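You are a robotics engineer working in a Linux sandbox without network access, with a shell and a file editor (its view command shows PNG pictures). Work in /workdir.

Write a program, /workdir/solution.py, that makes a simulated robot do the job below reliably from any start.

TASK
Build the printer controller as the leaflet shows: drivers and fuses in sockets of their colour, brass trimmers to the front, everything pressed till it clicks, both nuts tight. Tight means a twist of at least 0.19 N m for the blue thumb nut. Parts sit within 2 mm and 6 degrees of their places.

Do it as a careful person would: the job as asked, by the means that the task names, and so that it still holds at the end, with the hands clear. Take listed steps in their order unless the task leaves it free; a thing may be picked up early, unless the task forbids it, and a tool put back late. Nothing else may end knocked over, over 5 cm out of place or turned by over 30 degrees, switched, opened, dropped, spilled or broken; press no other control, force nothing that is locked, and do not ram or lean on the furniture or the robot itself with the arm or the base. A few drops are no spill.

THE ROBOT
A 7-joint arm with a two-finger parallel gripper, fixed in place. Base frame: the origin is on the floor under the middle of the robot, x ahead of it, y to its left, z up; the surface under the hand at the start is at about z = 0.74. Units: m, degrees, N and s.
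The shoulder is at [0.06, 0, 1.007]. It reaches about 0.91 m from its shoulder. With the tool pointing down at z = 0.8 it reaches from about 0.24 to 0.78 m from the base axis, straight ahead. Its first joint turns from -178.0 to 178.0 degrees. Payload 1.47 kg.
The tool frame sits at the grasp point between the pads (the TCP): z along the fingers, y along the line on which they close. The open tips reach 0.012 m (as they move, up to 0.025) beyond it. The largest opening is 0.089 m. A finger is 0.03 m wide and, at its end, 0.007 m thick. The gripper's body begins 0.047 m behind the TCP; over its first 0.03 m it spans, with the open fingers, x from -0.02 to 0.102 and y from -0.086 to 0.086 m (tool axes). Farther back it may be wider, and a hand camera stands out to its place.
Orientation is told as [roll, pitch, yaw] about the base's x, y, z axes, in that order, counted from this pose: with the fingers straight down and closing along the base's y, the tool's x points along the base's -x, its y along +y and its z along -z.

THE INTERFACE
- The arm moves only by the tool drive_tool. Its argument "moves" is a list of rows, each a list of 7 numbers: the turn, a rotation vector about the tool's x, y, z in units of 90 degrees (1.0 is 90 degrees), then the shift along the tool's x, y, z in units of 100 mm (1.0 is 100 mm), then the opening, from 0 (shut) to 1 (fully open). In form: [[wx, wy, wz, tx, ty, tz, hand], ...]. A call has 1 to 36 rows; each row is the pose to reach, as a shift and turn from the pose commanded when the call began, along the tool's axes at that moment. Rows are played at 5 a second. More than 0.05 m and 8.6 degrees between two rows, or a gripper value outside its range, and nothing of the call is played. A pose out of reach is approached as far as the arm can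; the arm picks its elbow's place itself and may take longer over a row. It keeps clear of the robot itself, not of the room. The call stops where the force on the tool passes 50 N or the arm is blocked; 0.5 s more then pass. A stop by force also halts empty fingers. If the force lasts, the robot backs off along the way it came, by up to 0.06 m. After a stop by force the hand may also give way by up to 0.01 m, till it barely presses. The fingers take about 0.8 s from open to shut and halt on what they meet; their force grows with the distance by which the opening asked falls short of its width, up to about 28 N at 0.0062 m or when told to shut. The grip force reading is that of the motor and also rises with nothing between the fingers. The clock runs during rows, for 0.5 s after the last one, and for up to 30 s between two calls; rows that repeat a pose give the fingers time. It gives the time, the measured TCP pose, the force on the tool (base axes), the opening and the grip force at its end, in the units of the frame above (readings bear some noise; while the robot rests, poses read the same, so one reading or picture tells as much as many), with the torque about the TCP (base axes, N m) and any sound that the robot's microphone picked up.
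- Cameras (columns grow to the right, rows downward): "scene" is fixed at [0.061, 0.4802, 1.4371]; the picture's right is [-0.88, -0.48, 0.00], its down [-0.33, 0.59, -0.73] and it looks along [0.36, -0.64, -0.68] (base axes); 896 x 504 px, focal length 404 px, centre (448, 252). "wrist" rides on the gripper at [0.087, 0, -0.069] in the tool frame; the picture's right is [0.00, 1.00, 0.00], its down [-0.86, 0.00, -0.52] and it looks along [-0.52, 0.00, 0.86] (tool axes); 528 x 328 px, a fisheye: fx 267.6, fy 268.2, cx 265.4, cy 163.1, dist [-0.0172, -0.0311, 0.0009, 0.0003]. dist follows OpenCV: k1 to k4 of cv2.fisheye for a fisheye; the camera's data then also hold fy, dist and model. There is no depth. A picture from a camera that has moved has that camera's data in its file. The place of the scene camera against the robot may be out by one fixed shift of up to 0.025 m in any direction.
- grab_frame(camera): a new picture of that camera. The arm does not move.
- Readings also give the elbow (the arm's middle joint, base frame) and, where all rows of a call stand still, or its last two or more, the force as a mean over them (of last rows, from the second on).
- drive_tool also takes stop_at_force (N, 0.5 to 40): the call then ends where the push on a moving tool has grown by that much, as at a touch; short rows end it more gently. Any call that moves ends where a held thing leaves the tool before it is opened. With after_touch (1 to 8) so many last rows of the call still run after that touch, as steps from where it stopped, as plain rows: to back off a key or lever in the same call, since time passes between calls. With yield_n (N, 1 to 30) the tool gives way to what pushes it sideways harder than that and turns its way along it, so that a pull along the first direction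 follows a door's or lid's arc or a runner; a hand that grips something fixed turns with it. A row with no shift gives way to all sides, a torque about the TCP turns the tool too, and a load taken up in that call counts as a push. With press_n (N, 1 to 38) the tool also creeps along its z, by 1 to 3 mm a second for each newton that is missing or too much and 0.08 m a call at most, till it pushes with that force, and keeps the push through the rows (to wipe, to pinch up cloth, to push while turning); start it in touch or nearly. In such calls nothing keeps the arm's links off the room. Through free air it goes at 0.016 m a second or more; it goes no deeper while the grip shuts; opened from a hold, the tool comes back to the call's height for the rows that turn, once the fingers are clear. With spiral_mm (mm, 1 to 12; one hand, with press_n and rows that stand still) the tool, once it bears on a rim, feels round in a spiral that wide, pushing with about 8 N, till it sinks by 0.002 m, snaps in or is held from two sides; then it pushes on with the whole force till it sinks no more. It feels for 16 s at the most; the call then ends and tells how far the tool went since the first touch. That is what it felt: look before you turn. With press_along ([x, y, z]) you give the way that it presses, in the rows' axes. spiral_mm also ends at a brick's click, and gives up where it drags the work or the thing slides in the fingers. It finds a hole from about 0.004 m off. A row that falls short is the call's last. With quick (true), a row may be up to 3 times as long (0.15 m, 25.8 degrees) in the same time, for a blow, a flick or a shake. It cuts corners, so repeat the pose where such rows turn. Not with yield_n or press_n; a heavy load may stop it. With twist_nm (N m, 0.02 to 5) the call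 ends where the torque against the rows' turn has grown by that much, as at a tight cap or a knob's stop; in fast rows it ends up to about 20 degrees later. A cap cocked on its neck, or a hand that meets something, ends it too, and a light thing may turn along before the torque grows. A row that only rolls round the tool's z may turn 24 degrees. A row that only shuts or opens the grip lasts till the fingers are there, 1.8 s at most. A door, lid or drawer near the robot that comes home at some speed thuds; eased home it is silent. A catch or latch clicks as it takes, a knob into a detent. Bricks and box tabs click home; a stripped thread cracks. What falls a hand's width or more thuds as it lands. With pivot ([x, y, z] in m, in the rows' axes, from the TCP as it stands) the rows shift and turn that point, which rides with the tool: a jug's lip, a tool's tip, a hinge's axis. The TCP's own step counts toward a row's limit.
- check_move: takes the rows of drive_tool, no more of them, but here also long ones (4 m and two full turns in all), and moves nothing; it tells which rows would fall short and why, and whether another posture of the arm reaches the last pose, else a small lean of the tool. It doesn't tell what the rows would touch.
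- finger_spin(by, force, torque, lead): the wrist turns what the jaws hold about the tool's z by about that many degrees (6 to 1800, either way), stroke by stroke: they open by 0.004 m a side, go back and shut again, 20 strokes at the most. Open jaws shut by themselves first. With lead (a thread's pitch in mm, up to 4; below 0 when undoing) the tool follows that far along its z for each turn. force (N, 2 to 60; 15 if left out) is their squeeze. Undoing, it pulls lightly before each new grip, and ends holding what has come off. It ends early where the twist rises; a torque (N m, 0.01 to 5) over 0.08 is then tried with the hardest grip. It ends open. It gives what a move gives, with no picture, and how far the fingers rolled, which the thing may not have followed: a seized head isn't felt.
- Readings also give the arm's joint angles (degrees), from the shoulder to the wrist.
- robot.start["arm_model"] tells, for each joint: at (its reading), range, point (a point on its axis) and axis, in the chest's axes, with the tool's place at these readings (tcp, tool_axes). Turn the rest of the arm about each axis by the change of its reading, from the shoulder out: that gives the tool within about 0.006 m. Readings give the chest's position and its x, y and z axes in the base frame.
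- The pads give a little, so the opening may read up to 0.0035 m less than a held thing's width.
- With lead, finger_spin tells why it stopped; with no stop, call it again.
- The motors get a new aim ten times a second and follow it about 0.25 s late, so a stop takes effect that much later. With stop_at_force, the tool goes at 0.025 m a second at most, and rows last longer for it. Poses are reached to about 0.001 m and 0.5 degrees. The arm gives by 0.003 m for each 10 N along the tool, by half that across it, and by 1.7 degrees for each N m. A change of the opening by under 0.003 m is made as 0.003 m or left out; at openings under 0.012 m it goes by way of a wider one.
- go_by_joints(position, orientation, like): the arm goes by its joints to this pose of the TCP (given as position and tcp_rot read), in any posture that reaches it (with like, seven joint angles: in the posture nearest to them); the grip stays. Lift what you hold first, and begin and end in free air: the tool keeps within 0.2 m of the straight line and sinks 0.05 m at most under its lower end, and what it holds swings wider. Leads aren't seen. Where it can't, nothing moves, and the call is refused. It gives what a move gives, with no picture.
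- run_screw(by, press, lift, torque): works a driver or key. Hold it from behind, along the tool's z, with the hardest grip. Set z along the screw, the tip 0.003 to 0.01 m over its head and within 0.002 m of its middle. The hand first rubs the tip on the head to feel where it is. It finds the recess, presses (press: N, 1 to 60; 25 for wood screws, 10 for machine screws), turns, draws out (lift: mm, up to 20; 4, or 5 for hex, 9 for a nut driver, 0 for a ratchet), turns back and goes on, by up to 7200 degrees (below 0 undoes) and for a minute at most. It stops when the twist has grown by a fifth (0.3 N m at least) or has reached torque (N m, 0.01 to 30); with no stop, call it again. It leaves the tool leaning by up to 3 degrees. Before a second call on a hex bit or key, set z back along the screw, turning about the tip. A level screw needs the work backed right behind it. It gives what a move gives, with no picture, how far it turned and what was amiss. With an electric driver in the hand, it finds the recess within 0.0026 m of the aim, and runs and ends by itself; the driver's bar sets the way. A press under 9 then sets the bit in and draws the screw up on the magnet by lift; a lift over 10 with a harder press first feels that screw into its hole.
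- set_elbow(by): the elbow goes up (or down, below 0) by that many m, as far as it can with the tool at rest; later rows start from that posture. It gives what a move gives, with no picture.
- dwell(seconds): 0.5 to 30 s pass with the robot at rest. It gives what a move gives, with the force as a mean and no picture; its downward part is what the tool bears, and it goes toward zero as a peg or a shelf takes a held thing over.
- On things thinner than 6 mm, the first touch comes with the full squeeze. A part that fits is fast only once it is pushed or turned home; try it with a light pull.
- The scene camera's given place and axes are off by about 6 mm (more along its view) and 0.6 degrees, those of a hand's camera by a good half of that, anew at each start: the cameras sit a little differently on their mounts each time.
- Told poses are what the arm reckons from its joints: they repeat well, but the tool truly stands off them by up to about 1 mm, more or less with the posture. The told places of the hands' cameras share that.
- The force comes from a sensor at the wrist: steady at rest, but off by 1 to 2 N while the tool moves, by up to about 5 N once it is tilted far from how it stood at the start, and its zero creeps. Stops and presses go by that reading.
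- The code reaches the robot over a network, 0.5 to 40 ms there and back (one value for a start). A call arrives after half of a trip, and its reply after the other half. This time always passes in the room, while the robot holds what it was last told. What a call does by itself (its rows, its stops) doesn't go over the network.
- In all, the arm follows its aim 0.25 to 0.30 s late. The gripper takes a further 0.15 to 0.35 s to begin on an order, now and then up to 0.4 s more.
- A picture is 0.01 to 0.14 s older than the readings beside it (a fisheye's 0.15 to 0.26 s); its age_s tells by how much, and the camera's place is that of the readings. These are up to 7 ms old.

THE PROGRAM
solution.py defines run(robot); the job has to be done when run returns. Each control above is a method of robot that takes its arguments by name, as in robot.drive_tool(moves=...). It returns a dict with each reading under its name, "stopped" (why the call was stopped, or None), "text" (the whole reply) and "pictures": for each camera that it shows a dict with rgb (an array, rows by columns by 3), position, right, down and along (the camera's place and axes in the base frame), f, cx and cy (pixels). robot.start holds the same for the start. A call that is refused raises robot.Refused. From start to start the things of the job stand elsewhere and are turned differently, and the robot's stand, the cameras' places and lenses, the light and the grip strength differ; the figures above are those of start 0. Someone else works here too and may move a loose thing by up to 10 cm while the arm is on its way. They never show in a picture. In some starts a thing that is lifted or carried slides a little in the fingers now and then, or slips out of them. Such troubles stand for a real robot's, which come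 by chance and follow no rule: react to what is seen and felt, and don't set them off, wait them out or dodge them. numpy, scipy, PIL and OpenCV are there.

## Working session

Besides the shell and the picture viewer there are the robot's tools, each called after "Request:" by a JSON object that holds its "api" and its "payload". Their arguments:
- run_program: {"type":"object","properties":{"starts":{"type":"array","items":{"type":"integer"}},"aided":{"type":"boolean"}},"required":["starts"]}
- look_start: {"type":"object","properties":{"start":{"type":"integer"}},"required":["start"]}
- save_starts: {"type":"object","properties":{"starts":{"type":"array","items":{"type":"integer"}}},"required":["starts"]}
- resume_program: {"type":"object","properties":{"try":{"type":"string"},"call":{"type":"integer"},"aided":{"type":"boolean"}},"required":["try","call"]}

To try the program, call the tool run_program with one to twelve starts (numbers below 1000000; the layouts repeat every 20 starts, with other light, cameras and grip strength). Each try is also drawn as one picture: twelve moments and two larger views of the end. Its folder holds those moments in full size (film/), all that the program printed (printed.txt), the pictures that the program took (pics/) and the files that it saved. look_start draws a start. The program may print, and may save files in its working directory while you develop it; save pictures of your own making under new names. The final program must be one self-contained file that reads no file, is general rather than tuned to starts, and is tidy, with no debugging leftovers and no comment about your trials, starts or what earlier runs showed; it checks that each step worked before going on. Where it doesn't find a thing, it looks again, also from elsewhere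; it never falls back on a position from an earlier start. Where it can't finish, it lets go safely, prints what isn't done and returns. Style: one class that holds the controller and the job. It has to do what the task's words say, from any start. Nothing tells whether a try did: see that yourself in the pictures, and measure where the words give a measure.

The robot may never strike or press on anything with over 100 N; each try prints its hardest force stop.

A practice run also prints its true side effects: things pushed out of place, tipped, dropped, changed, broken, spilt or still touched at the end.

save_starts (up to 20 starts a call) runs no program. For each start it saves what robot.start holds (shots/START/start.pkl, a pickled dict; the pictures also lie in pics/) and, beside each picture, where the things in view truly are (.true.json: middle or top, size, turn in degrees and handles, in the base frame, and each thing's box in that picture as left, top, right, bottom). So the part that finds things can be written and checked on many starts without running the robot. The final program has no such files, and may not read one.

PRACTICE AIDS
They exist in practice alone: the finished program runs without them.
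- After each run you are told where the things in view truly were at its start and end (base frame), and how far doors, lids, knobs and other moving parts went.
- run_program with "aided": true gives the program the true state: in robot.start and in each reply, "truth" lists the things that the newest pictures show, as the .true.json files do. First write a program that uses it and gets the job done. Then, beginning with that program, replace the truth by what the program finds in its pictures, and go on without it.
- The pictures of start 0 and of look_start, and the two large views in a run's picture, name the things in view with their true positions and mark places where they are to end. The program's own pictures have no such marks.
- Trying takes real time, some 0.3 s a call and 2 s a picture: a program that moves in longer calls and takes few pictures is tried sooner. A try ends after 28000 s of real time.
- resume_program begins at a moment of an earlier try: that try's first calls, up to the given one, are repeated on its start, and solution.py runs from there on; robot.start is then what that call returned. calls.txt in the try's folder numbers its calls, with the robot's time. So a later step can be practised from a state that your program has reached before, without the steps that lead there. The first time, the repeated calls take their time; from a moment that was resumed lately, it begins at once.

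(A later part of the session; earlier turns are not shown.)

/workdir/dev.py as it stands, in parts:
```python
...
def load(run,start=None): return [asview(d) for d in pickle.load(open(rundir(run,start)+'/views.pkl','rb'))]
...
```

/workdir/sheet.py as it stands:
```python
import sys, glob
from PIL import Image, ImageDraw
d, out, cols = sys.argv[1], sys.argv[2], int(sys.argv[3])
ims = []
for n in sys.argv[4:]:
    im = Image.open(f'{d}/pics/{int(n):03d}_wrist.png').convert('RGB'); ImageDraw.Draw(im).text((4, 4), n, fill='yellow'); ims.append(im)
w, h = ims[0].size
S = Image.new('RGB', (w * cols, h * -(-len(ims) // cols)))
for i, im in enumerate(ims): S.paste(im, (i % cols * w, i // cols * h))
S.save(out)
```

View /workdir/runs/054_start262/film.png

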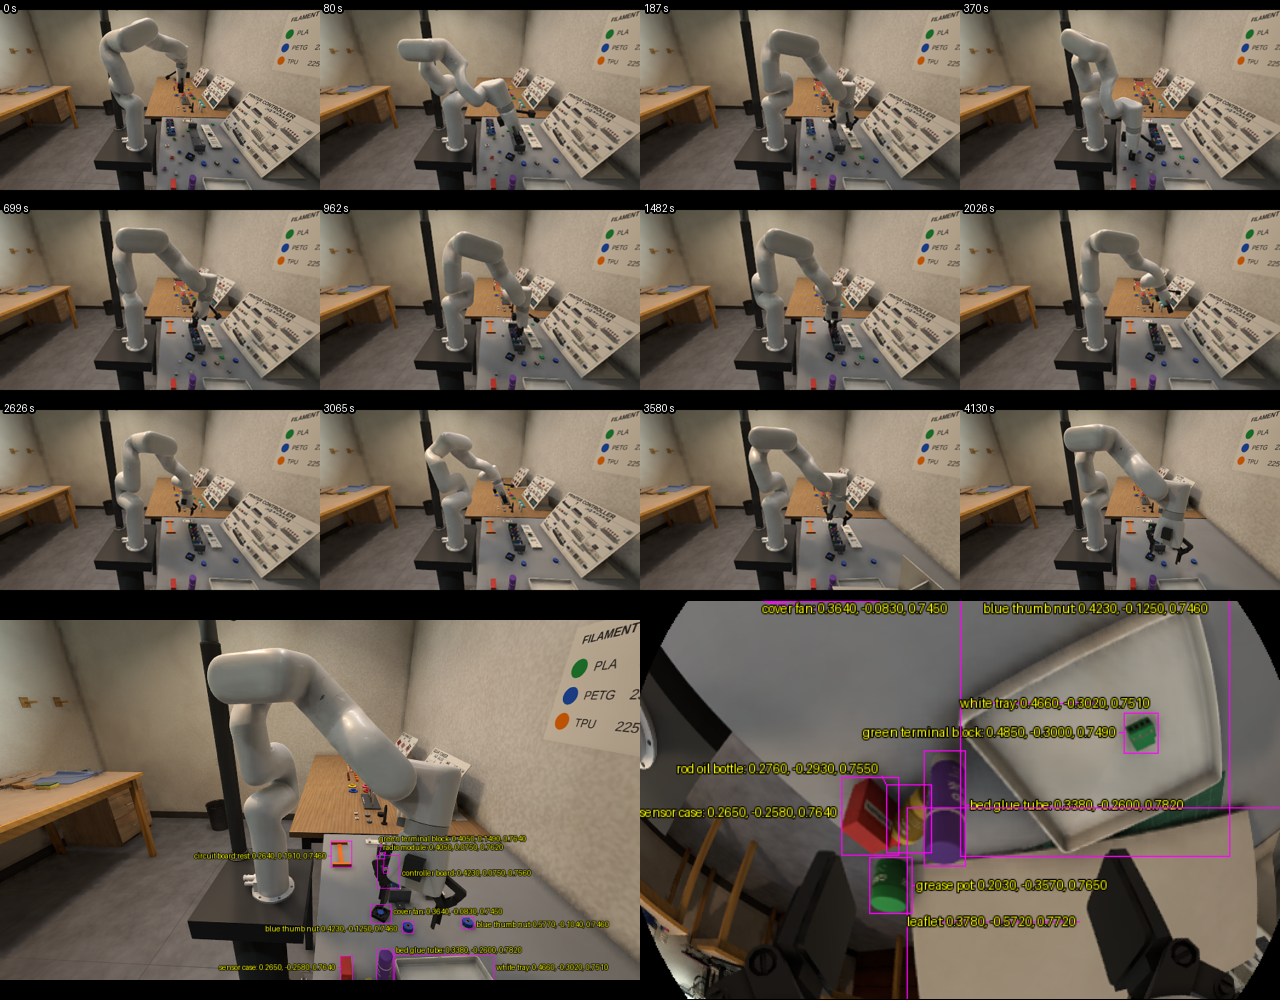

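```bash
cd /workdir; d=runs/054_start262; ls $d/film; ls $d/pics | sed -n '1,10p;$p'; python3 - <<'E'
import json,glob,re,numpy as np
d='runs/054_start262'
calls=[l.split() for l in open(d+'/calls.txt')]
g=[c for c in calls if c[3]=='grab_frame']
pics=sorted(int(re.search(r'(\d+)_wrist.png',f).group(1)) for f in glob.glob(d+'/pics/*_wrist.png'))
print(len(g),len(pics))
pics=pics[len(pics)-len(g):]
for c,n in zip(g,pics):
    if float(c[1])>1350:
        p=json.load(open(f'{d}/pics/{n:03d}_wrist.json'))
        e,a=np.array(p['position']),np.array(p['along'])
        hit=e+a*(0.75-e[2])/a[2]
        print(c[0],c[1],n,np.round(e,2),np.round(hit[:2],2),end=' | ')
E
```

```text
00_0s.png
01_80s.png
02_187s.png
03_370s.png
04_699s.png
05_962s.png
06_1482s.png
07_2026s.png
08_2626s.png
09_3065s.png
10_3580s.png
11_4130s.png
000_scene.json
000_scene.png
000_wrist.json
000_wrist.png
007_wrist.json
007_wrist.png
013_wrist.json
013_wrist.png
020_wrist.json
020_wrist.png
999_wrist.png
438 439
969 1354.0 1029 [ 0.36 -0.01  0.94] [0.44 0.1 ] | 974 1359.3 1034 [ 0.5  -0.    0.93] [0.4  0.09] | 979 1363.5 1039 [0.43 0.07 0.97] [0.41 0.07] | 984 1367.6 1044 [0.5  0.15 0.94] [0.41 0.05] | 989 1372.3 1049 [0.36 0.17 0.93] [0.44 0.06] | 994 1400.4 1055 [0.39 0.35 0.9 ] [0.44 0.27] | 1000 1408.2 1061 [0.49 0.24 0.9 ] [0.41 0.29] | 1006 1421.1 1067 [0.42 0.37 0.88] [0.42 0.29] | 1018 1437.6 1079 [0.36 0.2  0.88] [0.36 0.12] | 1036 1484.9 1098 [0.39 0.36 0.9 ] [0.39 0.26] | 1042 1492.6 1104 [0.42 0.21 0.9 ] [0.37 0.29] | 1048 1505.1 1110 [0.38 0.37 0.88] [0.38 0.29] | 1060 1521.4 1122 [0.36 0.13 0.88] [0.36 0.05] | 1078 1548.4 1140 [ 0.49 -0.04  0.9 ] [ 0.49 -0.13] | 1084 1557.9 1146 [ 0.45 -0.18  0.9 ] [ 0.49 -0.11] | 1093 1571.6 1156 [ 0.55 -0.18  0.87] [ 0.5  -0.13] | 1106 1590.7 1169 [0.36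 0.16 0.87] [0.36 0.09] | 1124 1624.1 1187 [ 0.53 -0.    0.89] [ 0.53 -0.09] | 1130 1633.8 1193 [ 0.49 -0.14  0.89] [ 0.53 -0.06] | 1135 1641.5 1198 [ 0.53 -0.04  0.91] [ 0.53 -0.13] | 1160 1679.0 1224 [0.4  0.25 0.9 ] [0.33 0.21] | 1165 1684.3 1229 [0.29 0.31 0.88] [0.35 0.2 ] | 1170 1689.4 1234 [0.3  0.29 0.88] [0.34 0.23] | 1182 1705.3 1246 [0.36 0.24 0.88] [0.36 0.16] | 1199 1727.5 1263 [0.55 0.3  0.89] [0.6  0.23] | 1205 1737.4 1270 [0.58 0.16 0.89] [0.58 0.25] | 1210 1742.2 1275 [0.58 0.17 0.89] [0.58 0.22] | 1232 1775.0 1297 [0.54 0.35 0.89] [0.54 0.26] | 1238 1782.7 1303 [0.57 0.21 0.89] [0.52 0.28] | 1243 1789.4 1308 [0.53 0.18 0.87] [0.53 0.26] | 1266 1826.2 1332 [ 0.49 -0.32  0.91] [ 0.48 -0.29] | 1272 1834.1 1338 [ 0.49 -0.13  0.94] [ 0.49 -0.32] | 1278 1846.2 1344 [ 0.49 -0.26  0.91] [ 0.49 -0.35] | 1297 1870.3 1363 [ 0.49 -0.32  0.91] [ 0.48 -0.29] | 1303 1878.2 1369 [ 0.49 -0.13  0.94] [ 0.49 -0.32] | 1308 1884.9 1374 [ 0.49 -0.21  0.87] [ 0.49 -0.28] | 1322 1906.2 1388 [ 0.49 -0.32  0.91] [ 0.48 -0.29] | 1332 1920.8 1398 [ 0.49 -0.13  0.94] [ 0.49 -0.32] | 1339 1931.8 1406 [ 0.49 -0.31  0.92] [ 0.48 -0.28] | 1345 1939.7 1412 [ 0.49 -0.12  0.95] [ 0.49 -0.33] | 1351 1951.0 1418 [ 0.37 -0.29  0.98] [ 0.51 -0.29] | 1357 1959.4 1424 [ 0.6  -0.3   0.98] [ 0.46 -0.3 ] | 1373 1988.9 1440 [ 0.36 -0.01  0.94] [0.44 0.1 ] | 1377 1994.3 1444 [ 0.5  -0.    0.94] [0.4  0.09] | 1381 1998.4 1448 [0.43 0.07 0.97] [0.4  0.07] | 1385 2002.6 1452 [0.5  0.15 0.94] [0.41 0.05] | 1389 2007.3 1456 [0.36 0.17 0.93] [0.44 0.06] | 1395 2022.9 1462 [0.57 0.35 1.  ] [0.54 0.35] | 1400 2026.0 1468 [0.57 0.2  0.99] [0.54 0.2 ] | 1405 2029.2 1473 [0.57 0.05 1.  ] [0.54 0.05] | 1410 2032.3 1478 [ 0.57 -0.1   1.  ] [ 0.54 -0.1 ] | 1415 2035.4 1483 [ 0.57 -0.25  0.99] [ 0.54 -0.25] | 1420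 2038.7 1488 [ 0.43 -0.25  1.  ] [ 0.41 -0.25] | 1425 2041.8 1493 [ 0.43 -0.1   1.  ] [ 0.4 -0.1] | 1430 2045.2 1498 [0.43 0.05 1.  ] [0.4  0.05] | 1435 2048.4 1503 [0.43 0.2  1.  ] [0.4 0.2] | 1440 2051.7 1508 [0.43 0.35 1.  ] [0.4  0.35] | 1449 2059.9 1517 [0.28 0.35 1.  ] [0.25 0.35] | 1454 2063.8 1522 [0.28 0.2  1.  ] [0.25 0.2 ] | 1460 2067.3 1528 [0.34 0.05 0.99] [0.26 0.05] | 1466 2071.0 1534 [ 0.34 -0.1   0.99] [ 0.25 -0.1 ] | 1471 2074.4 1539 [ 0.28 -0.25  1.  ] [ 0.25 -0.25] | 1480 2109.0 1548 [ 0.53 -0.32  0.91] [ 0.52 -0.29] | 1486 2116.7 1554 [ 0.53 -0.19  0.87] [ 0.53 -0.31] | 1492 2128.0 1560 [ 0.36 -0.3   0.94] [ 0.55 -0.3 ] | 1498 2137.3 1567 [ 0.7  -0.3   0.94] [ 0.5 -0.3] | 1504 2149.6 1573 [ 0.53 -0.26  0.91] [ 0.53 -0.35] | 1523 2172.1 1592 [ 0.52 -0.32  0.91] [ 0.52 -0.29] | 1529 2181.1 1598 [ 0.53 -0.19  0.87] [ 0.53 -0.31] | 1534 2186.9 1603 [ 0.53 -0.21  0.87] [ 0.53 -0.28] | 1547 2202.7 1616 [ 0.53 -0.19  0.87] [ 0.53 -0.31] | 1553 2210.5 1622 [ 0.53 -0.32  0.91] [ 0.52 -0.29] | 1558 2215.5 1627 [ 0.53 -0.32  0.91] [ 0.52 -0.29] | 1564 2223.2 1633 [ 0.53 -0.19  0.87] [ 0.53 -0.31] | 1570 2229.0 1639 [ 0.53 -0.19  0.87] [ 0.53 -0.31] | 1576 2236.7 1645 [ 0.53 -0.32  0.91] [ 0.52 -0.29] | 1581 2242.9 1650 [ 0.36 -0.29  0.94] [ 0.55 -0.29] | 1587 2251.2 1657 [ 0.7  -0.3   0.94] [ 0.5 -0.3] | 1593 2258.9 1663 [ 0.6  -0.25  0.9 ] [ 0.52 -0.3 ] | 1598 2264.8 1668 [ 0.58 -0.38  0.87] [ 0.52 -0.28] | 1603 2273.2 1673 [ 0.56 -0.35  0.9 ] [ 0.52 -0.28] | 1609 2281.2 1679 [ 0.53 -0.21  0.9 ] [ 0.53 -0.3 ] | 1622 2309.8 1692 [ 0.36 -0.01  0.93] [0.44 0.1 ] | 1626 2315.1 1696 [ 0.5  -0.    0.93] [0.4  0.09] | 1630 2319.3 1700 [0.43 0.07 0.97] [0.4  0.07] | 1634 2323.5 1704 [0.5  0.15 0.94] [0.41 0.05] | 1638 2328.2 1708 [0.36 0.17 0.93] [0.44 0.06] | 1644 2344.3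 1714 [0.57 0.35 1.  ] [0.54 0.35] | 1649 2347.4 1719 [0.57 0.2  1.  ] [0.54 0.2 ] | 1654 2350.5 1724 [0.57 0.05 1.  ] [0.54 0.05] | 1659 2353.6 1729 [ 0.57 -0.1   0.99] [ 0.54 -0.1 ] | 1664 2356.8 1734 [ 0.57 -0.25  1.  ] [ 0.55 -0.25] | 1669 2359.9 1739 [ 0.43 -0.25  1.  ] [ 0.41 -0.25] | 1674 2363.0 1744 [ 0.43 -0.1   1.  ] [ 0.4 -0.1] | 1679 2366.3 1750 [0.43 0.05 1.  ] [0.4  0.05] | 1684 2369.6 1755 [0.43 0.2  1.  ] [0.4 0.2] | 1689 2372.7 1760 [0.43 0.35 1.  ] [0.4  0.35] | 1698 2380.9 1769 [0.28 0.35 1.  ] [0.25 0.35] | 1703 2384.0 1774 [0.28 0.2  1.  ] [0.25 0.2 ] | 1709 2387.5 1780 [0.34 0.05 0.99] [0.26 0.05] | 1715 2391.2 1786 [ 0.34 -0.1   0.99] [ 0.26 -0.1 ] | 1720 2394.6 1791 [ 0.28 -0.25  1.  ] [ 0.26 -0.25] | 1729 2425.0 1800 [ 0.53 -0.32  0.91] [ 0.52 -0.29] | 1735 2433.5 1806 [ 0.53 -0.19  0.87] [ 0.53 -0.31] | 1740 2439.1 1811 [ 0.7  -0.3   0.94] [ 0.5 -0.3] | 1746 2447.4 1817 [ 0.41 -0.3   0.97] [ 0.55 -0.3 ] | 1751 2458.3 1822 [ 0.53 -0.26  0.91] [ 0.53 -0.35] | 1766 2477.2 1837 [ 0.53 -0.32  0.91] [ 0.52 -0.29] | 1772 2484.9 1843 [ 0.53 -0.19  0.87] [ 0.53 -0.31] | 1777 2493.2 1849 [ 0.51 -0.05  0.9 ] [ 0.42 -0.05] | 1782 2498.6 1854 [ 0.43 -0.15  0.87] [ 0.43 -0.02] | 1788 2509.2 1860 [0.57 0.36 1.  ] [0.54 0.35] | 1793 2512.3 1865 [0.57 0.2  1.  ] [0.54 0.2 ] | 1798 2515.5 1870 [0.57 0.05 1.  ] [0.54 0.05] | 1803 2518.6 1875 [ 0.57 -0.1   1.  ] [ 0.54 -0.1 ] | 1808 2521.7 1880 [ 0.57 -0.25  1.  ] [ 0.55 -0.25] | 1813 2524.8 1885 [ 0.43 -0.25  1.  ] [ 0.41 -0.25] | 1818 2528.0 1890 [ 0.43 -0.1   1.  ] [ 0.4 -0.1] | 1823 2531.3 1895 [0.43 0.05 1.  ] [0.4  0.05] | 1828 2534.4 1900 [0.43 0.2  1.  ] [0.4 0.2] | 1833 2537.6 1905 [0.43 0.35 1.  ] [0.4  0.35] | 1842 2545.8 1914 [0.28 0.35 1.  ] [0.25 0.35] | 1847 2549.7 1919 [0.28 0.2  1.  ] [0.25 0.2 ] |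 1853 2554.0 1925 [0.34 0.05 0.99] [0.26 0.05] | 1859 2557.8 1931 [ 0.34 -0.1   0.99] [ 0.25 -0.1 ] | 1864 2561.1 1936 [ 0.28 -0.25  1.  ] [ 0.26 -0.25] | 1873 2592.0 1945 [ 0.59 -0.2   0.87] [ 0.52 -0.31] | 1879 2600.0 1951 [ 0.52 -0.32  0.91] [ 0.52 -0.29] | 1884 2608.7 1956 [ 0.13 -0.35  0.93] [ 0.24 -0.35] | 1890 2619.0 1962 [ 0.31 -0.21  0.94] [ 0.21 -0.38] | 1895 2627.1 1968 [0.42 0.34 0.9 ] [0.38 0.26] | 1901 2634.9 1974 [0.38 0.2  0.9 ] [0.38 0.29] | 1906 2640.5 1979 [0.4  0.23 0.9 ] [0.4  0.32] | 1911 2645.8 1984 [0.51 0.3  0.87] [0.38 0.3 ] | 1916 2682.2 1989 [ 0.59 -0.21  0.87] [ 0.52 -0.32] | 1922 2690.1 1995 [ 0.52 -0.32  0.92] [ 0.52 -0.29] | 1927 2695.2 2000 [ 0.52 -0.32  0.92] [ 0.52 -0.29] | 1933 2703.1 2006 [ 0.59 -0.21  0.87] [ 0.52 -0.32] | 1938 2709.6 2011 [ 0.53 -0.21  0.87] [ 0.53 -0.29] | 1949 2723.2 2022 [ 0.53 -0.19  0.87] [ 0.53 -0.32] | 1955 2731.3 2028 [ 0.53 -0.32  0.92] [ 0.52 -0.29] | 1960 2740.3 2033 [0.57 0.35 1.  ] [0.54 0.35] | 1965 2743.4 2038 [0.57 0.2  1.  ] [0.54 0.2 ] | 1970 2746.6 2043 [0.57 0.05 1.  ] [0.54 0.05] | 1975 2749.7 2048 [ 0.57 -0.1   1.  ] [ 0.55 -0.1 ] | 1980 2752.8 2053 [ 0.57 -0.25  1.  ] [ 0.55 -0.25] | 1989 2760.7 2062 [ 0.43 -0.25  1.  ] [ 0.4  -0.25] | 1994 2763.8 2067 [ 0.43 -0.1   1.  ] [ 0.41 -0.1 ] | 1999 2767.1 2073 [0.43 0.05 1.  ] [0.4  0.05] | 2004 2770.3 2078 [0.43 0.2  1.  ] [0.4 0.2] | 2009 2773.4 2083 [0.43 0.35 1.  ] [0.4  0.35] | 2018 2781.5 2092 [0.28 0.35 1.  ] [0.25 0.35] | 2023 2785.4 2097 [0.28 0.2  1.  ] [0.25 0.2 ] | 2029 2788.9 2103 [0.34 0.05 0.99] [0.25 0.05] | 2035 2792.6 2109 [ 0.34 -0.1   0.99] [ 0.26 -0.1 ] | 2040 2795.9 2114 [ 0.28 -0.25  1.  ] [ 0.26 -0.25] | 2049 2827.5 2123 [0.46 0.25 0.9 ] [0.37 0.25] | 2055 2836.0 2129 [0.32 0.3  0.9 ] [0.4  0.25] | 2060 2872.9 2134 [ 0.59 -0.2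   0.87] [ 0.52 -0.31] | 2066 2880.4 2140 [ 0.53 -0.32  0.92] [ 0.52 -0.29] | 2071 2886.6 2145 [ 0.53 -0.32  0.92] [ 0.52 -0.29] | 2077 2893.8 2151 [ 0.58 -0.2   0.88] [ 0.52 -0.31] | 2083 2905.9 2157 [ 0.64 -0.3   0.87] [ 0.71 -0.19] | 2088 2911.8 2163 [ 0.65 -0.18  1.  ] [ 0.68 -0.2 ] | 2093 2919.7 2168 [0.49 0.22 0.9 ] [0.41 0.27] | 2099 2927.4 2174 [0.39 0.33 0.9 ] [0.43 0.25] | 2104 2937.0 2179 [ 0.29 -0.33  0.95] [ 0.25 -0.33] | 2110 2945.9 2185 [ 0.12 -0.41  0.94] [ 0.29 -0.31] | 2115 2952.6 2190 [ 0.39 -0.26  0.95] [ 0.36 -0.28] | 2120 2957.0 2195 [ 0.2  -0.37  0.94] [ 0.37 -0.27] | 2126 2966.9 2201 [ 0.28 -0.35  0.96] [ 0.24 -0.33] | 2132 2974.9 2207 [ 0.09 -0.33  0.94] [ 0.29 -0.33] | 2138 2984.2 2213 [ 0.28 -0.37  0.95] [ 0.24 -0.35] | 2144 2992.1 2219 [ 0.09 -0.35  0.94] [ 0.29 -0.35] | 2151 3002.2 2226 [ 0.36 -0.01  0.94] [0.44 0.1 ] | 2155 3007.6 2230 [ 0.5  -0.    0.94] [0.4  0.09] | 2159 3011.7 2234 [0.43 0.07 0.97] [0.41 0.07] | 2163 3015.9 2238 [0.5  0.15 0.94] [0.41 0.05] | 2167 3020.7 2242 [0.36 0.17 0.93] [0.44 0.06] | 2173 3036.5 2248 [0.57 0.35 1.  ] [0.54 0.35] | 2178 3039.8 2253 [0.57 0.2  1.  ] [0.54 0.2 ] | 2183 3042.9 2258 [0.57 0.05 1.  ] [0.54 0.05] | 2188 3046.2 2263 [ 0.57 -0.1   1.  ] [ 0.55 -0.1 ] | 2193 3050.0 2268 [ 0.57 -0.25  1.  ] [ 0.54 -0.25] | 2198 3053.2 2273 [ 0.43 -0.25  1.  ] [ 0.4  -0.25] | 2203 3057.0 2278 [ 0.43 -0.1   1.  ] [ 0.4 -0.1] | 2208 3060.3 2283 [0.43 0.05 1.  ] [0.4  0.05] | 2213 3063.5 2288 [0.43 0.2  1.  ] [0.4 0.2] | 2218 3066.6 2294 [0.43 0.35 1.  ] [0.4  0.35] | 2227 3074.8 2303 [0.28 0.35 1.  ] [0.25 0.35] | 2232 3078.7 2308 [0.28 0.2  1.  ] [0.25 0.2 ] | 2238 3083.0 2314 [0.34 0.05 0.99] [0.26 0.05] | 2244 3086.7 2320 [ 0.34 -0.1   0.99] [ 0.26 -0.1 ] | 2249 3090.0 2325 [ 0.28 -0.25  1.  ] [ 0.25 -0.25] |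 2258 3123.4 2334 [ 0.29 -0.33  0.96] [ 0.25 -0.33] | 2264 3131.3 2340 [ 0.12 -0.41  0.94] [ 0.29 -0.31] | 2270 3140.2 2346 [ 0.35 -0.18  0.94] [ 0.25 -0.36] | 2276 3150.9 2352 [ 0.12 -0.24  0.94] [ 0.3  -0.34] | 2281 3158.6 2357 [ 0.14 -0.35  0.93] [ 0.25 -0.35] | 2287 3169.0 2363 [ 0.31 -0.2   0.94] [ 0.22 -0.38] | 2293 3177.3 2369 [ 0.14 -0.5   0.94] [ 0.24 -0.32] | 2298 3183.5 2374 [ 0.25 -0.35  0.96] [ 0.21 -0.35] | 2303 3192.2 2379 [ 0.4  -0.24  0.98] [ 0.33 -0.36] | 2309 3200.6 2385 [ 0.32 -0.36  1.  ] [ 0.35 -0.32] | 2315 3210.3 2391 [ 0.34 -0.17  0.94] [ 0.34 -0.36] | 2321 3219.8 2397 [ 0.32 -0.36  1.01] [ 0.35 -0.32] | 2326 3228.7 2403 [ 0.11 -0.36  0.94] [ 0.31 -0.36] | 2331 3234.7 2408 [ 0.29 -0.39  1.  ] [ 0.27 -0.35] | 2337 3242.5 2414 [ 0.28 -0.2   0.94] [ 0.28 -0.4 ] | 2343 3253.2 2420 [ 0.11 -0.36  0.94] [ 0.31 -0.36] | 2348 3288.7 2425 [ 0.58 -0.24  0.9 ] [ 0.72 -0.16] | 2354 3298.5 2431 [ 0.72 -0.15  1.01] [ 0.69 -0.19] | 2359 3304.1 2436 [ 0.55 -0.09  0.94] [ 0.73 -0.19] | 2369 3321.2 2446 [ 0.63 -0.29  0.91] [ 0.71 -0.15] | 2374 3330.2 2451 [ 0.33 -0.16  0.9 ] [ 0.38 -0.08] | 2380 3339.8 2457 [ 0.37 -0.02  0.9 ] [ 0.37 -0.11] | 2385 3345.2 2462 [ 0.48 -0.1   0.87] [ 0.35 -0.1 ] | 2391 3354.2 2468 [ 0.26 -0.09  0.87] [ 0.39 -0.1 ] | 2396 3365.2 2473 [ 0.1  -0.32  0.94] [ 0.3  -0.32] | 2402 3374.0 2479 [ 0.29 -0.33  0.95] [ 0.25 -0.33] | 2411 3383.6 2488 [ 0.36 -0.18  0.94] [ 0.26 -0.35] | 2417 3390.8 2494 [ 0.27 -0.44  0.98] [ 0.27 -0.3 ] | 2422 3400.5 2500 [ 0.28 -0.22  0.91] [ 0.28 -0.25] | 2427 3405.6 2505 [ 0.13 -0.34  0.94] [ 0.31 -0.24] | 2433 3412.7 2511 [ 0.45 -0.26  0.94] [ 0.25 -0.26] | 2438 3418.3 2516 [ 0.28 -0.38  0.98] [ 0.28 -0.24] | 2444 3433.5 2522 [0.58 0.38 0.94] [0.76 0.28] | 2450 3441.2 2528 [0.67 0.29 1.  ] [0.71 0.29] | 2455 3443.7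 2533 [0.67 0.29 1.  ] [0.71 0.29] | 2461 3451.4 2539 [0.58 0.38 0.94] [0.76 0.28] | 2474 3475.4 2552 [ 0.65 -0.29  0.89] [ 0.72 -0.17] | 2479 3482.2 2557 [ 0.65 -0.19  0.94] [ 0.68 -0.2 ] | 2484 3489.2 2562 [ 0.64 -0.3   0.88] [ 0.71 -0.18] | 2490 3498.1 2568 [ 0.73 -0.19  1.  ] [ 0.68 -0.22] | 2495 3507.2 2573 [ 0.5  -0.09  0.9 ] [ 0.42 -0.13] | 2501 3514.9 2579 [ 0.4  -0.19  0.9 ] [ 0.44 -0.11] | 2507 3525.8 2585 [ 0.38 -0.03  0.87] [ 0.45 -0.14] | 2513 3534.2 2591 [ 0.53 -0.18  0.88] [ 0.42 -0.12] | 2518 3542.8 2596 [ 0.5  -0.26  0.9 ] [ 0.42 -0.21] | 2523 3548.2 2601 [ 0.49 -0.12  0.87] [ 0.43 -0.24] | 2529 3558.5 2607 [ 0.36 -0.21  0.9 ] [ 0.45 -0.21] | 2535 3566.0 2613 [ 0.48 -0.31  0.87] [ 0.42 -0.2 ] | 2542 3581.0 2621 [ 0.36 -0.01  0.93] [0.44 0.1 ] | 2546 3586.3 2625 [ 0.5  -0.    0.94] [0.4  0.09] | 2550 3590.5 2629 [0.43 0.07 0.97] [0.4  0.07] | 2554 3594.6 2633 [0.5  0.15 0.94] [0.41 0.05] | 2558 3599.4 2637 [0.36 0.17 0.93] [0.44 0.05] | 2564 3613.9 2643 [0.57 0.35 1.  ] [0.54 0.35] | 2569 3617.0 2648 [0.57 0.2  1.  ] [0.54 0.2 ] | 2574 3620.1 2653 [0.57 0.05 1.  ] [0.54 0.05] | 2579 3623.2 2658 [ 0.57 -0.1   1.  ] [ 0.55 -0.1 ] | 2584 3626.4 2663 [ 0.57 -0.25  1.  ] [ 0.55 -0.25] | 2589 3629.5 2668 [ 0.43 -0.25  1.  ] [ 0.41 -0.25] | 2594 3632.6 2673 [ 0.43 -0.1   1.  ] [ 0.4 -0.1] | 2599 3635.9 2678 [0.43 0.05 1.  ] [0.4  0.05] | 2604 3639.2 2683 [0.43 0.2  1.  ] [0.4 0.2] | 2609 3642.3 2688 [0.43 0.35 1.  ] [0.4  0.35] | 2618 3649.9 2697 [0.28 0.35 1.  ] [0.25 0.35] | 2623 3653.8 2702 [0.28 0.2  1.  ] [0.25 0.2 ] | 2629 3657.3 2708 [0.34 0.05 0.99] [0.26 0.05] | 2635 3661.1 2714 [ 0.34 -0.1   0.99] [ 0.26 -0.1 ] | 2640 3664.4 2719 [ 0.28 -0.25  1.  ] [ 0.26 -0.25] | 2649 3698.6 2728 [ 0.45 -0.08  0.9 ] [ 0.36 -0.08] | 2654 3704.0 2733 [ 0.38 -0.19  0.87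] [ 0.38 -0.06] | 2660 3713.7 2739 [0.33 0.02 0.87] [ 0.39 -0.09] | 2666 3725.0 2745 [ 0.28 -0.13  0.87] [ 0.39 -0.06] | 2672 3738.8 2751 [0.75 0.37 0.95] [0.73 0.33] | 2678 3748.2 2757 [0.66 0.23 0.9 ] [0.74 0.37] | 2685 3761.0 2764 [0.57 0.35 0.94] [0.76 0.35] | 2691 3768.9 2771 [0.76 0.36 0.95] [0.72 0.34] | 2697 3783.0 2777 [ 0.42 -0.37  0.9 ] [ 0.26 -0.37] | 2702 3788.6 2782 [ 0.28 -0.48  0.97] [ 0.28 -0.35] | 2707 3794.0 2787 [ 0.11 -0.37  0.94] [ 0.3  -0.36] | 2713 3804.7 2793 [ 0.28 -0.26  0.98] [ 0.28 -0.39] | 2720 3846.8 2800 [ 0.31 -0.37  0.95] [ 0.28 -0.37] | 2725 3851.3 2805 [ 0.1  -0.37  0.94] [ 0.29 -0.37] | 2731 3862.1 2811 [ 0.27 -0.2   0.94] [ 0.27 -0.4 ] | 2737 3870.7 2817 [ 0.26 -0.49  0.97] [ 0.26 -0.35] | 2742 3880.2 2822 [ 0.28 -0.22  0.91] [ 0.28 -0.25] | 2747 3885.5 2827 [ 0.13 -0.34  0.94] [ 0.31 -0.24] | 2753 3892.8 2833 [ 0.45 -0.26  0.94] [ 0.25 -0.26] | 2758 3898.2 2838 [ 0.29 -0.09  0.94] [ 0.29 -0.29] | 2763 3908.7 2843 [0.41 0.33 0.9 ] [0.41 0.24] | 2769 3916.4 2849 [0.44 0.19 0.9 ] [0.4  0.27] | 2775 3927.1 2855 [0.3  0.26 0.87] [0.42 0.26] | 2781 3935.0 2861 [0.5  0.31 0.88] [0.39 0.24] | 2786 3946.2 2866 [ 0.49 -0.1   0.9 ] [ 0.41 -0.14] | 2796 3960.2 2876 [ 0.38 -0.19  0.9 ] [ 0.43 -0.11] | 2802 3971.0 2883 [ 0.37 -0.03  0.87] [ 0.44 -0.14] | 2808 3978.7 2889 [ 0.52 -0.19  0.87] [ 0.41 -0.12] | 2813 3989.6 2894 [ 0.29 -0.33  0.96] [ 0.25 -0.33] | 2819 3997.6 2900 [ 0.12 -0.41  0.94] [ 0.29 -0.31] | 2825 4006.6 2906 [ 0.36 -0.18  0.94] [ 0.26 -0.36] | 2831 4017.3 2912 [ 0.12 -0.24  0.94] [ 0.3  -0.34] | 2837 4030.4 2918 [0.57 0.07 0.92] [0.54 0.09] | 2843 4039.1 2924 [0.44 0.16 0.9 ] [0.58 0.08] | 2849 4050.4 2930 [ 0.48 -0.03  0.9 ] [0.56 0.11] | 2855 4060.6 2936 [0.47 0.23 0.94] [0.57 0.06] | 2860 4070.2 2941 [ 0.54 -0.1   0.87] [ 0.54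 -0.23] | 2865 4076.4 2946 [ 0.61 -0.22  0.9 ] [ 0.52 -0.22] | 2871 4084.7 2952 [ 0.44 -0.26  0.87] [ 0.55 -0.2 ] | 2876 4090.4 2957 [ 0.59 -0.31  0.98] [ 0.52 -0.19] | 2881 4100.8 2962 [ 0.36 -0.2   0.91] [ 0.36 -0.23] | 2886 4106.2 2967 [ 0.48 -0.31  0.91] [ 0.34 -0.23] | 2891 4112.4 2972 [ 0.22 -0.32  0.94] [ 0.39 -0.22] | 2897 4121.5 2978 [ 0.44 -0.12  0.9 ] [ 0.36 -0.26] | 
```

```bash
cd /workdir; d=runs/054_start262; ls $d/pics | grep wrist.png | sed 's/_wrist.png//' | sort -n | head -40 | tr '\n' ' '; mkdir -p v; python3 sheet.py $d v/a.png 3 1224 1229 1234 1246 1263 1275 1332 1338 1344
```

```text
000 007 013 020 026 031 037 043 048 054 062 067 073 078 084 089 095 100 106 111 122 127 134 140 146 157 164 171 193 200 206 224 231 239 252 283 288 293 298 304 
```

View /workdir/v/a.png

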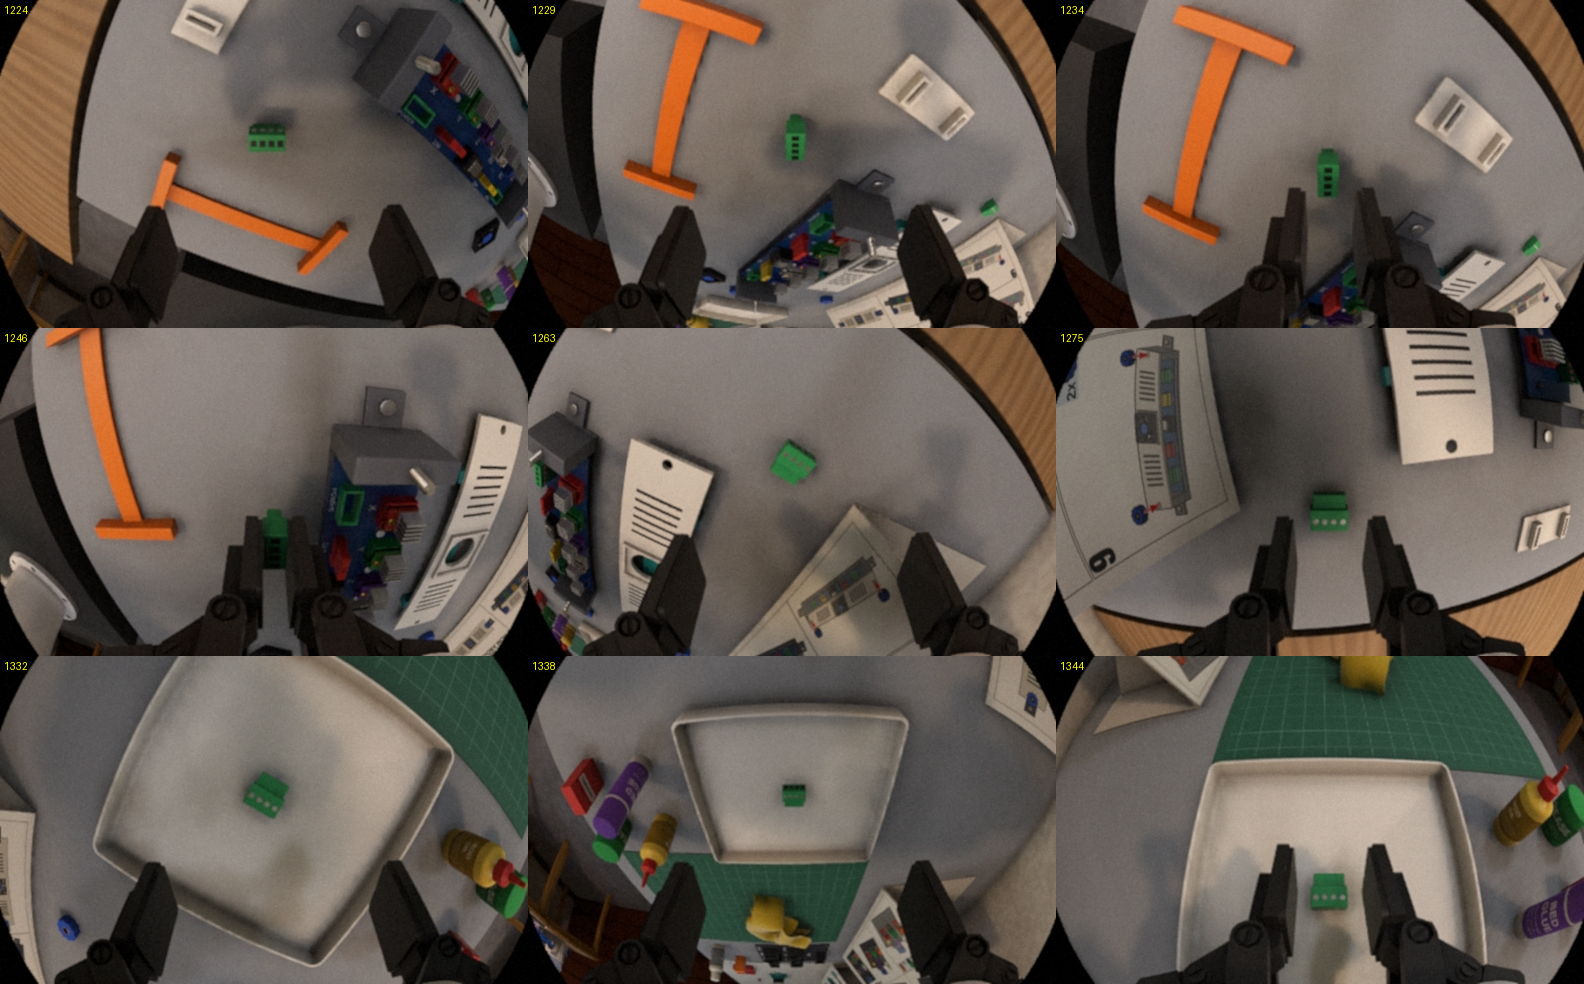

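```bash
cd /workdir; d=runs/054_start262; python3 sheet.py $d v/a.png 3 2157 2163 2268 2425 2431 2436 2446 2552 2557 2562 2568 2663; sed -n 2344,2372p $d/calls.txt | tr '\n' ';'; echo; sed -n 2460,2492p $d/calls.txt | tr '\n' ';'; sed -n 160,290p src/e_find.py
```

```text
2344 3283.2 s check_move;2345 3283.2 s check_move;2346 3287.3 s drive_tool;2347 3288.6 s dwell;2348 3288.7 s grab_frame;2349 3288.7 s check_move;2350 3288.8 s check_move;2351 3293.7 s drive_tool;2352 3297.2 s drive_tool;2353 3298.5 s dwell;2354 3298.5 s grab_frame;2355 3298.6 s check_move;2356 3298.6 s check_move;2357 3302.7 s drive_tool;2358 3304.1 s dwell;2359 3304.1 s grab_frame;2360 3304.1 s check_move;2361 3306.0 s drive_tool;2362 3309.5 s go_by_joints;2363 3310.8 s dwell;2364 3310.9 s check_move;2365 3310.9 s check_move;2366 3315.9 s drive_tool;2367 3319.8 s drive_tool;2368 3321.2 s dwell;2369 3321.2 s grab_frame;2370 3325.9 s check_move;2371 3325.9 s check_move;2372 3328.8 s drive_tool;
2460 3451.4 s dwell;2461 3451.4 s grab_frame;2462 3454.8 s check_move;2463 3454.9 s check_move;2464 3459.8 s drive_tool;2465 3464.7 s drive_tool;2466 3465.8 s drive_tool;2467 3465.8 s check_move;2468 3468.3 s drive_tool;2469 3470.2 s go_by_joints;2470 3471.5 s dwell;2471 3471.6 s check_move;2472 3474.1 s drive_tool;2473 3475.4 s dwell;2474 3475.4 s grab_frame;2475 3475.5 s check_move;2476 3475.5 s check_move;2477 3480.9 s drive_tool;2478 3482.2 s dwell;2479 3482.2 s grab_frame;2480 3482.3 s check_move;2481 3482.3 s check_move;2482 3487.9 s drive_tool;2483 3489.2 s dwell;2484 3489.2 s grab_frame;2485 3489.3 s check_move;2486 3489.3 s check_move;2487 3495.0 s drive_tool;2488 3496.8 s drive_tool;2489 3498.1 s dwell;2490 3498.1 s grab_frame;2491 3503.0 s check_move;2492 3503.0 s check_move;        sides = [(s * (LEAFLET_WIDTH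 / 2 - inset), up, 0) for s in SIDES for up in np.linspace(0.01, 0.06, 6)]
        return apply(turn(X, LEAFLET_SLOPE), foot + sides)

    grid = itertools.product(np.arange(-0.1, 0.15, 0.01), np.arange(0.15, 0.29, 0.005), range(-18, 19, 2))
    poses = [base @ shift(x, y, 0) @ turn(Z, yaw) for x, y, yaw in grid]
    edges = [np.array([apply(T, points) for T in poses]) for points in (outline(5 * MM), outline(-5 * MM))]
    contrast = 0
    for view in views:
        light = np.where(view.hidden, np.float32(np.nan), blur(tones(view.rgb)[..., 0], 1))
        inside, outside = (sample(view, light, points, np.nan) for points in edges)
        contrast += np.nansum(np.clip(inside - outside, -0.3, 0.3), axis=1)
    x, y, _ = np.float32(apply(inv(poses[contrast.argmax()]), bench_points(base, 0))).transpose(2, 0, 1)
    rise = np.clip((y + 5 * MM) * np.tan(np.radians(LEAFLET_SLOPE)), 0, 0.28)
    return np.float32(rise * (np.abs(x) < LEAFLET_WIDTH / 2 + 8 * MM))


def cells_of(points, base):
    """Row and column of the cells under points."""
    cells = np.round((apply(inv(base), points)[..., :2] - BENCH_CORNER) / CELL).astype(int)
    return tuple(np.clip(cells[..., i], 0, BENCH_CELLS[i] - 1) for i in (1, 0))


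def solid_heights(model, T, base):
    """The height map of a model."""
    heights = np.zeros(BENCH_CELLS[::-1], np.float32)
    solids = [apply(T, corners_of(*box)) for box in zip(model.low, model.high)]
    for corners in sorted(solids, key=lambda corners: corners[:, 2].max()):
        outline = cv2.convexHull(np.int32(np.c_[cells_of(corners, base)[::-1]]))
        cv2.fillConvexPoly(heights, outline, corners[:, 2].max() - base[2, 3])
    return heights


def widened(heights, by):
    return cv2.dilate(heights, cv2.getStructuringElement(cv2.MORPH_ELLIPSE, (2 * round(by / CELL) + 1,) * 2))


def tippy(heights):
    """The map of the things that are tall enough to be knocked over, with a margin."""
    return widened(heights * (heights > 60 * MM), 4 * MM)


def spot_at(point, area=1.0, search=8 * MM):
    """A place where a small part may be: area is that of the patch round it, matches how like each part it looks."""
    return Record(at=point, area=area, search=search, matches={})


def spots_on(taken, base):
    """Points that cover the small things in a map of taken cells, each with the area of its patch."""
    taken = np.uint8(grow(~grow(~taken, 2), 2))
    _, patch, stats, _ = cv2.connectedComponentsWithStats(taken, connectivity=4)
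    inside = cv2.distanceTransform(taken, cv2.DIST_L2, 5) * CELL
    inside = blur(inside * ~grow(inside > 34 * MM, 20), 1)
    points, spots = bench_points(base, 0), []
    while inside.max() > 4 * MM:
        cell = np.unravel_index(inside.argmax(), inside.shape)
        spots.append(spot_at(points[cell], stats[patch[cell], cv2.CC_STAT_AREA] * CELL ** 2))
        inside[np.linalg.norm(points - points[cell], axis=2) < max(15 * MM, 1.3 * inside.max())] = 0
    return spots


def plan_of(view, part, middle, search):
    step = max(np.linalg.norm(view.camera[:3, 3] - middle) / view.focal[0], part.radius / 26)
    return plan_view(view, middle, search + part.radius + 16 * step, step)


def find_small(view, part, rests, spot, search, turn_step=15):
    """How like a part the view looks within some distance of a spot: (likeness, pose), the best first."""
    plan = plan_of(view, part, spot + 6 * MM * Z, search)
    return best_matches(plan, part.model, [shift(spot) @ turn(Z, yaw) @ rest for rest, period in rests
                                           for yaw in range(0, period, turn_step)])


def views_of(views, spot):
    """The views that show a spot, those from straight above first."""
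    def clear(view):
        ring = spot + 15 * MM * np.array([[X, Y, -X, -Y, 0 * Z]])
        return sample(view, np.float32(view.hidden), ring, outside=1).max() == 0

    return sorted(filter(clear, views), key=lambda view: np.linalg.norm(view.camera[:3, 3] - spot))


def likeness_at(views, part, T):
    """How like the part at this very pose the views look."""
    scores = []
    for view in views:
        field, (x, y) = likeness(plan_of(view, part, apply(T, part.middle), 0), part.model, T)
        scores.append(field[max(-y - 1, 0):2 - y, max(-x - 1, 0):2 - x].max())
    return float(np.mean(scores))


def has_its_colour(views, part, T, usual, paint=None):
    """Whether a paint of the part, else its main one, shows where it should, judged against the table's usual tone."""
    paint = paint or part.paint
    own = [shade for (name, _), shade in part.model.shades.items() if name == paint]
    pixels = np.concatenate([view.rgb[np.isin(part.model.shade, own)[draw(view, part.model, T)] & ~view.hidden]
                             for view in views])
    if not len(pixels):
        return False
    red, green, blue = np.median(tones(pixels), axis=0) - usual
    strength, hue = np.hypot(red - green, blue - green), heading((red - green, blue - green))
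    return strength > 0.3 and abs(wrap(hue - HUES[paint])) < 24 if paint in HUES else strength < 0.55


def right_way_up(views, part, T, usual):
    """T, or T turned over if that is where the blue hub shows, by which alone the fan's faces differ."""
    poses = [T, T @ shift(part.middle) @ DOWN @ shift(-part.middle)] if part is FAN else [T]
    toward = np.mean([view.camera[:3, 3] for view in views], axis=0) - T[:3, 3]
    return max(poses, key=lambda S: (has_its_colour(views, part, S, usual, "blue"), -S[:3, 2] @ toward))


def find_holder(views, spots):
    """The pose of the fuse holder at one of these spots, or None."""
    matches = [find_small(view.pale, HOLDER, HOLDER.rests, spot.at, 16 * MM)[0]
               for spot in spots if spot.area > 0.002 for view in views_of(views, spot.at)[:1]]
    results = [fit([view.pale for view in views_of(views, T[:3, 3])[:3]], HOLDER.model, T, (3, 3, 0.05, 0.05, 0.05, 8))
               for _, T in sorted(matches, key=lambda match: -match[0])[:8]]
    best = max(filter(None, results), key=lambda result: result.score, default=None)
    return best.pose if best and best.score > 0.5 else None


def recognise(views, part, rests, spot, search):
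    """The pose of a part near a spot that suits close views best, with its fit and likeness; or None."""
    guesses = [sorted((match for view in views for match in find_small(view, part, [rest], spot, search, 10)),
                      key=lambda match: -match[0]) for rest in rests]
    best, found = max(matches[0][0] for matches in guesses), []
    for matches in guesses:
        tried = []
        for score, T in matches:
            if score > 0.65 * best and all(apart(T, S)[1] > 40 for S in tried) and len(tried) < 4:
                tried.append(T)
                loose = (2, 2, 3, 2, 2, 6) if T[2, 2] > 0.9 else (2, 2, 3, 10, 10, 6)
```

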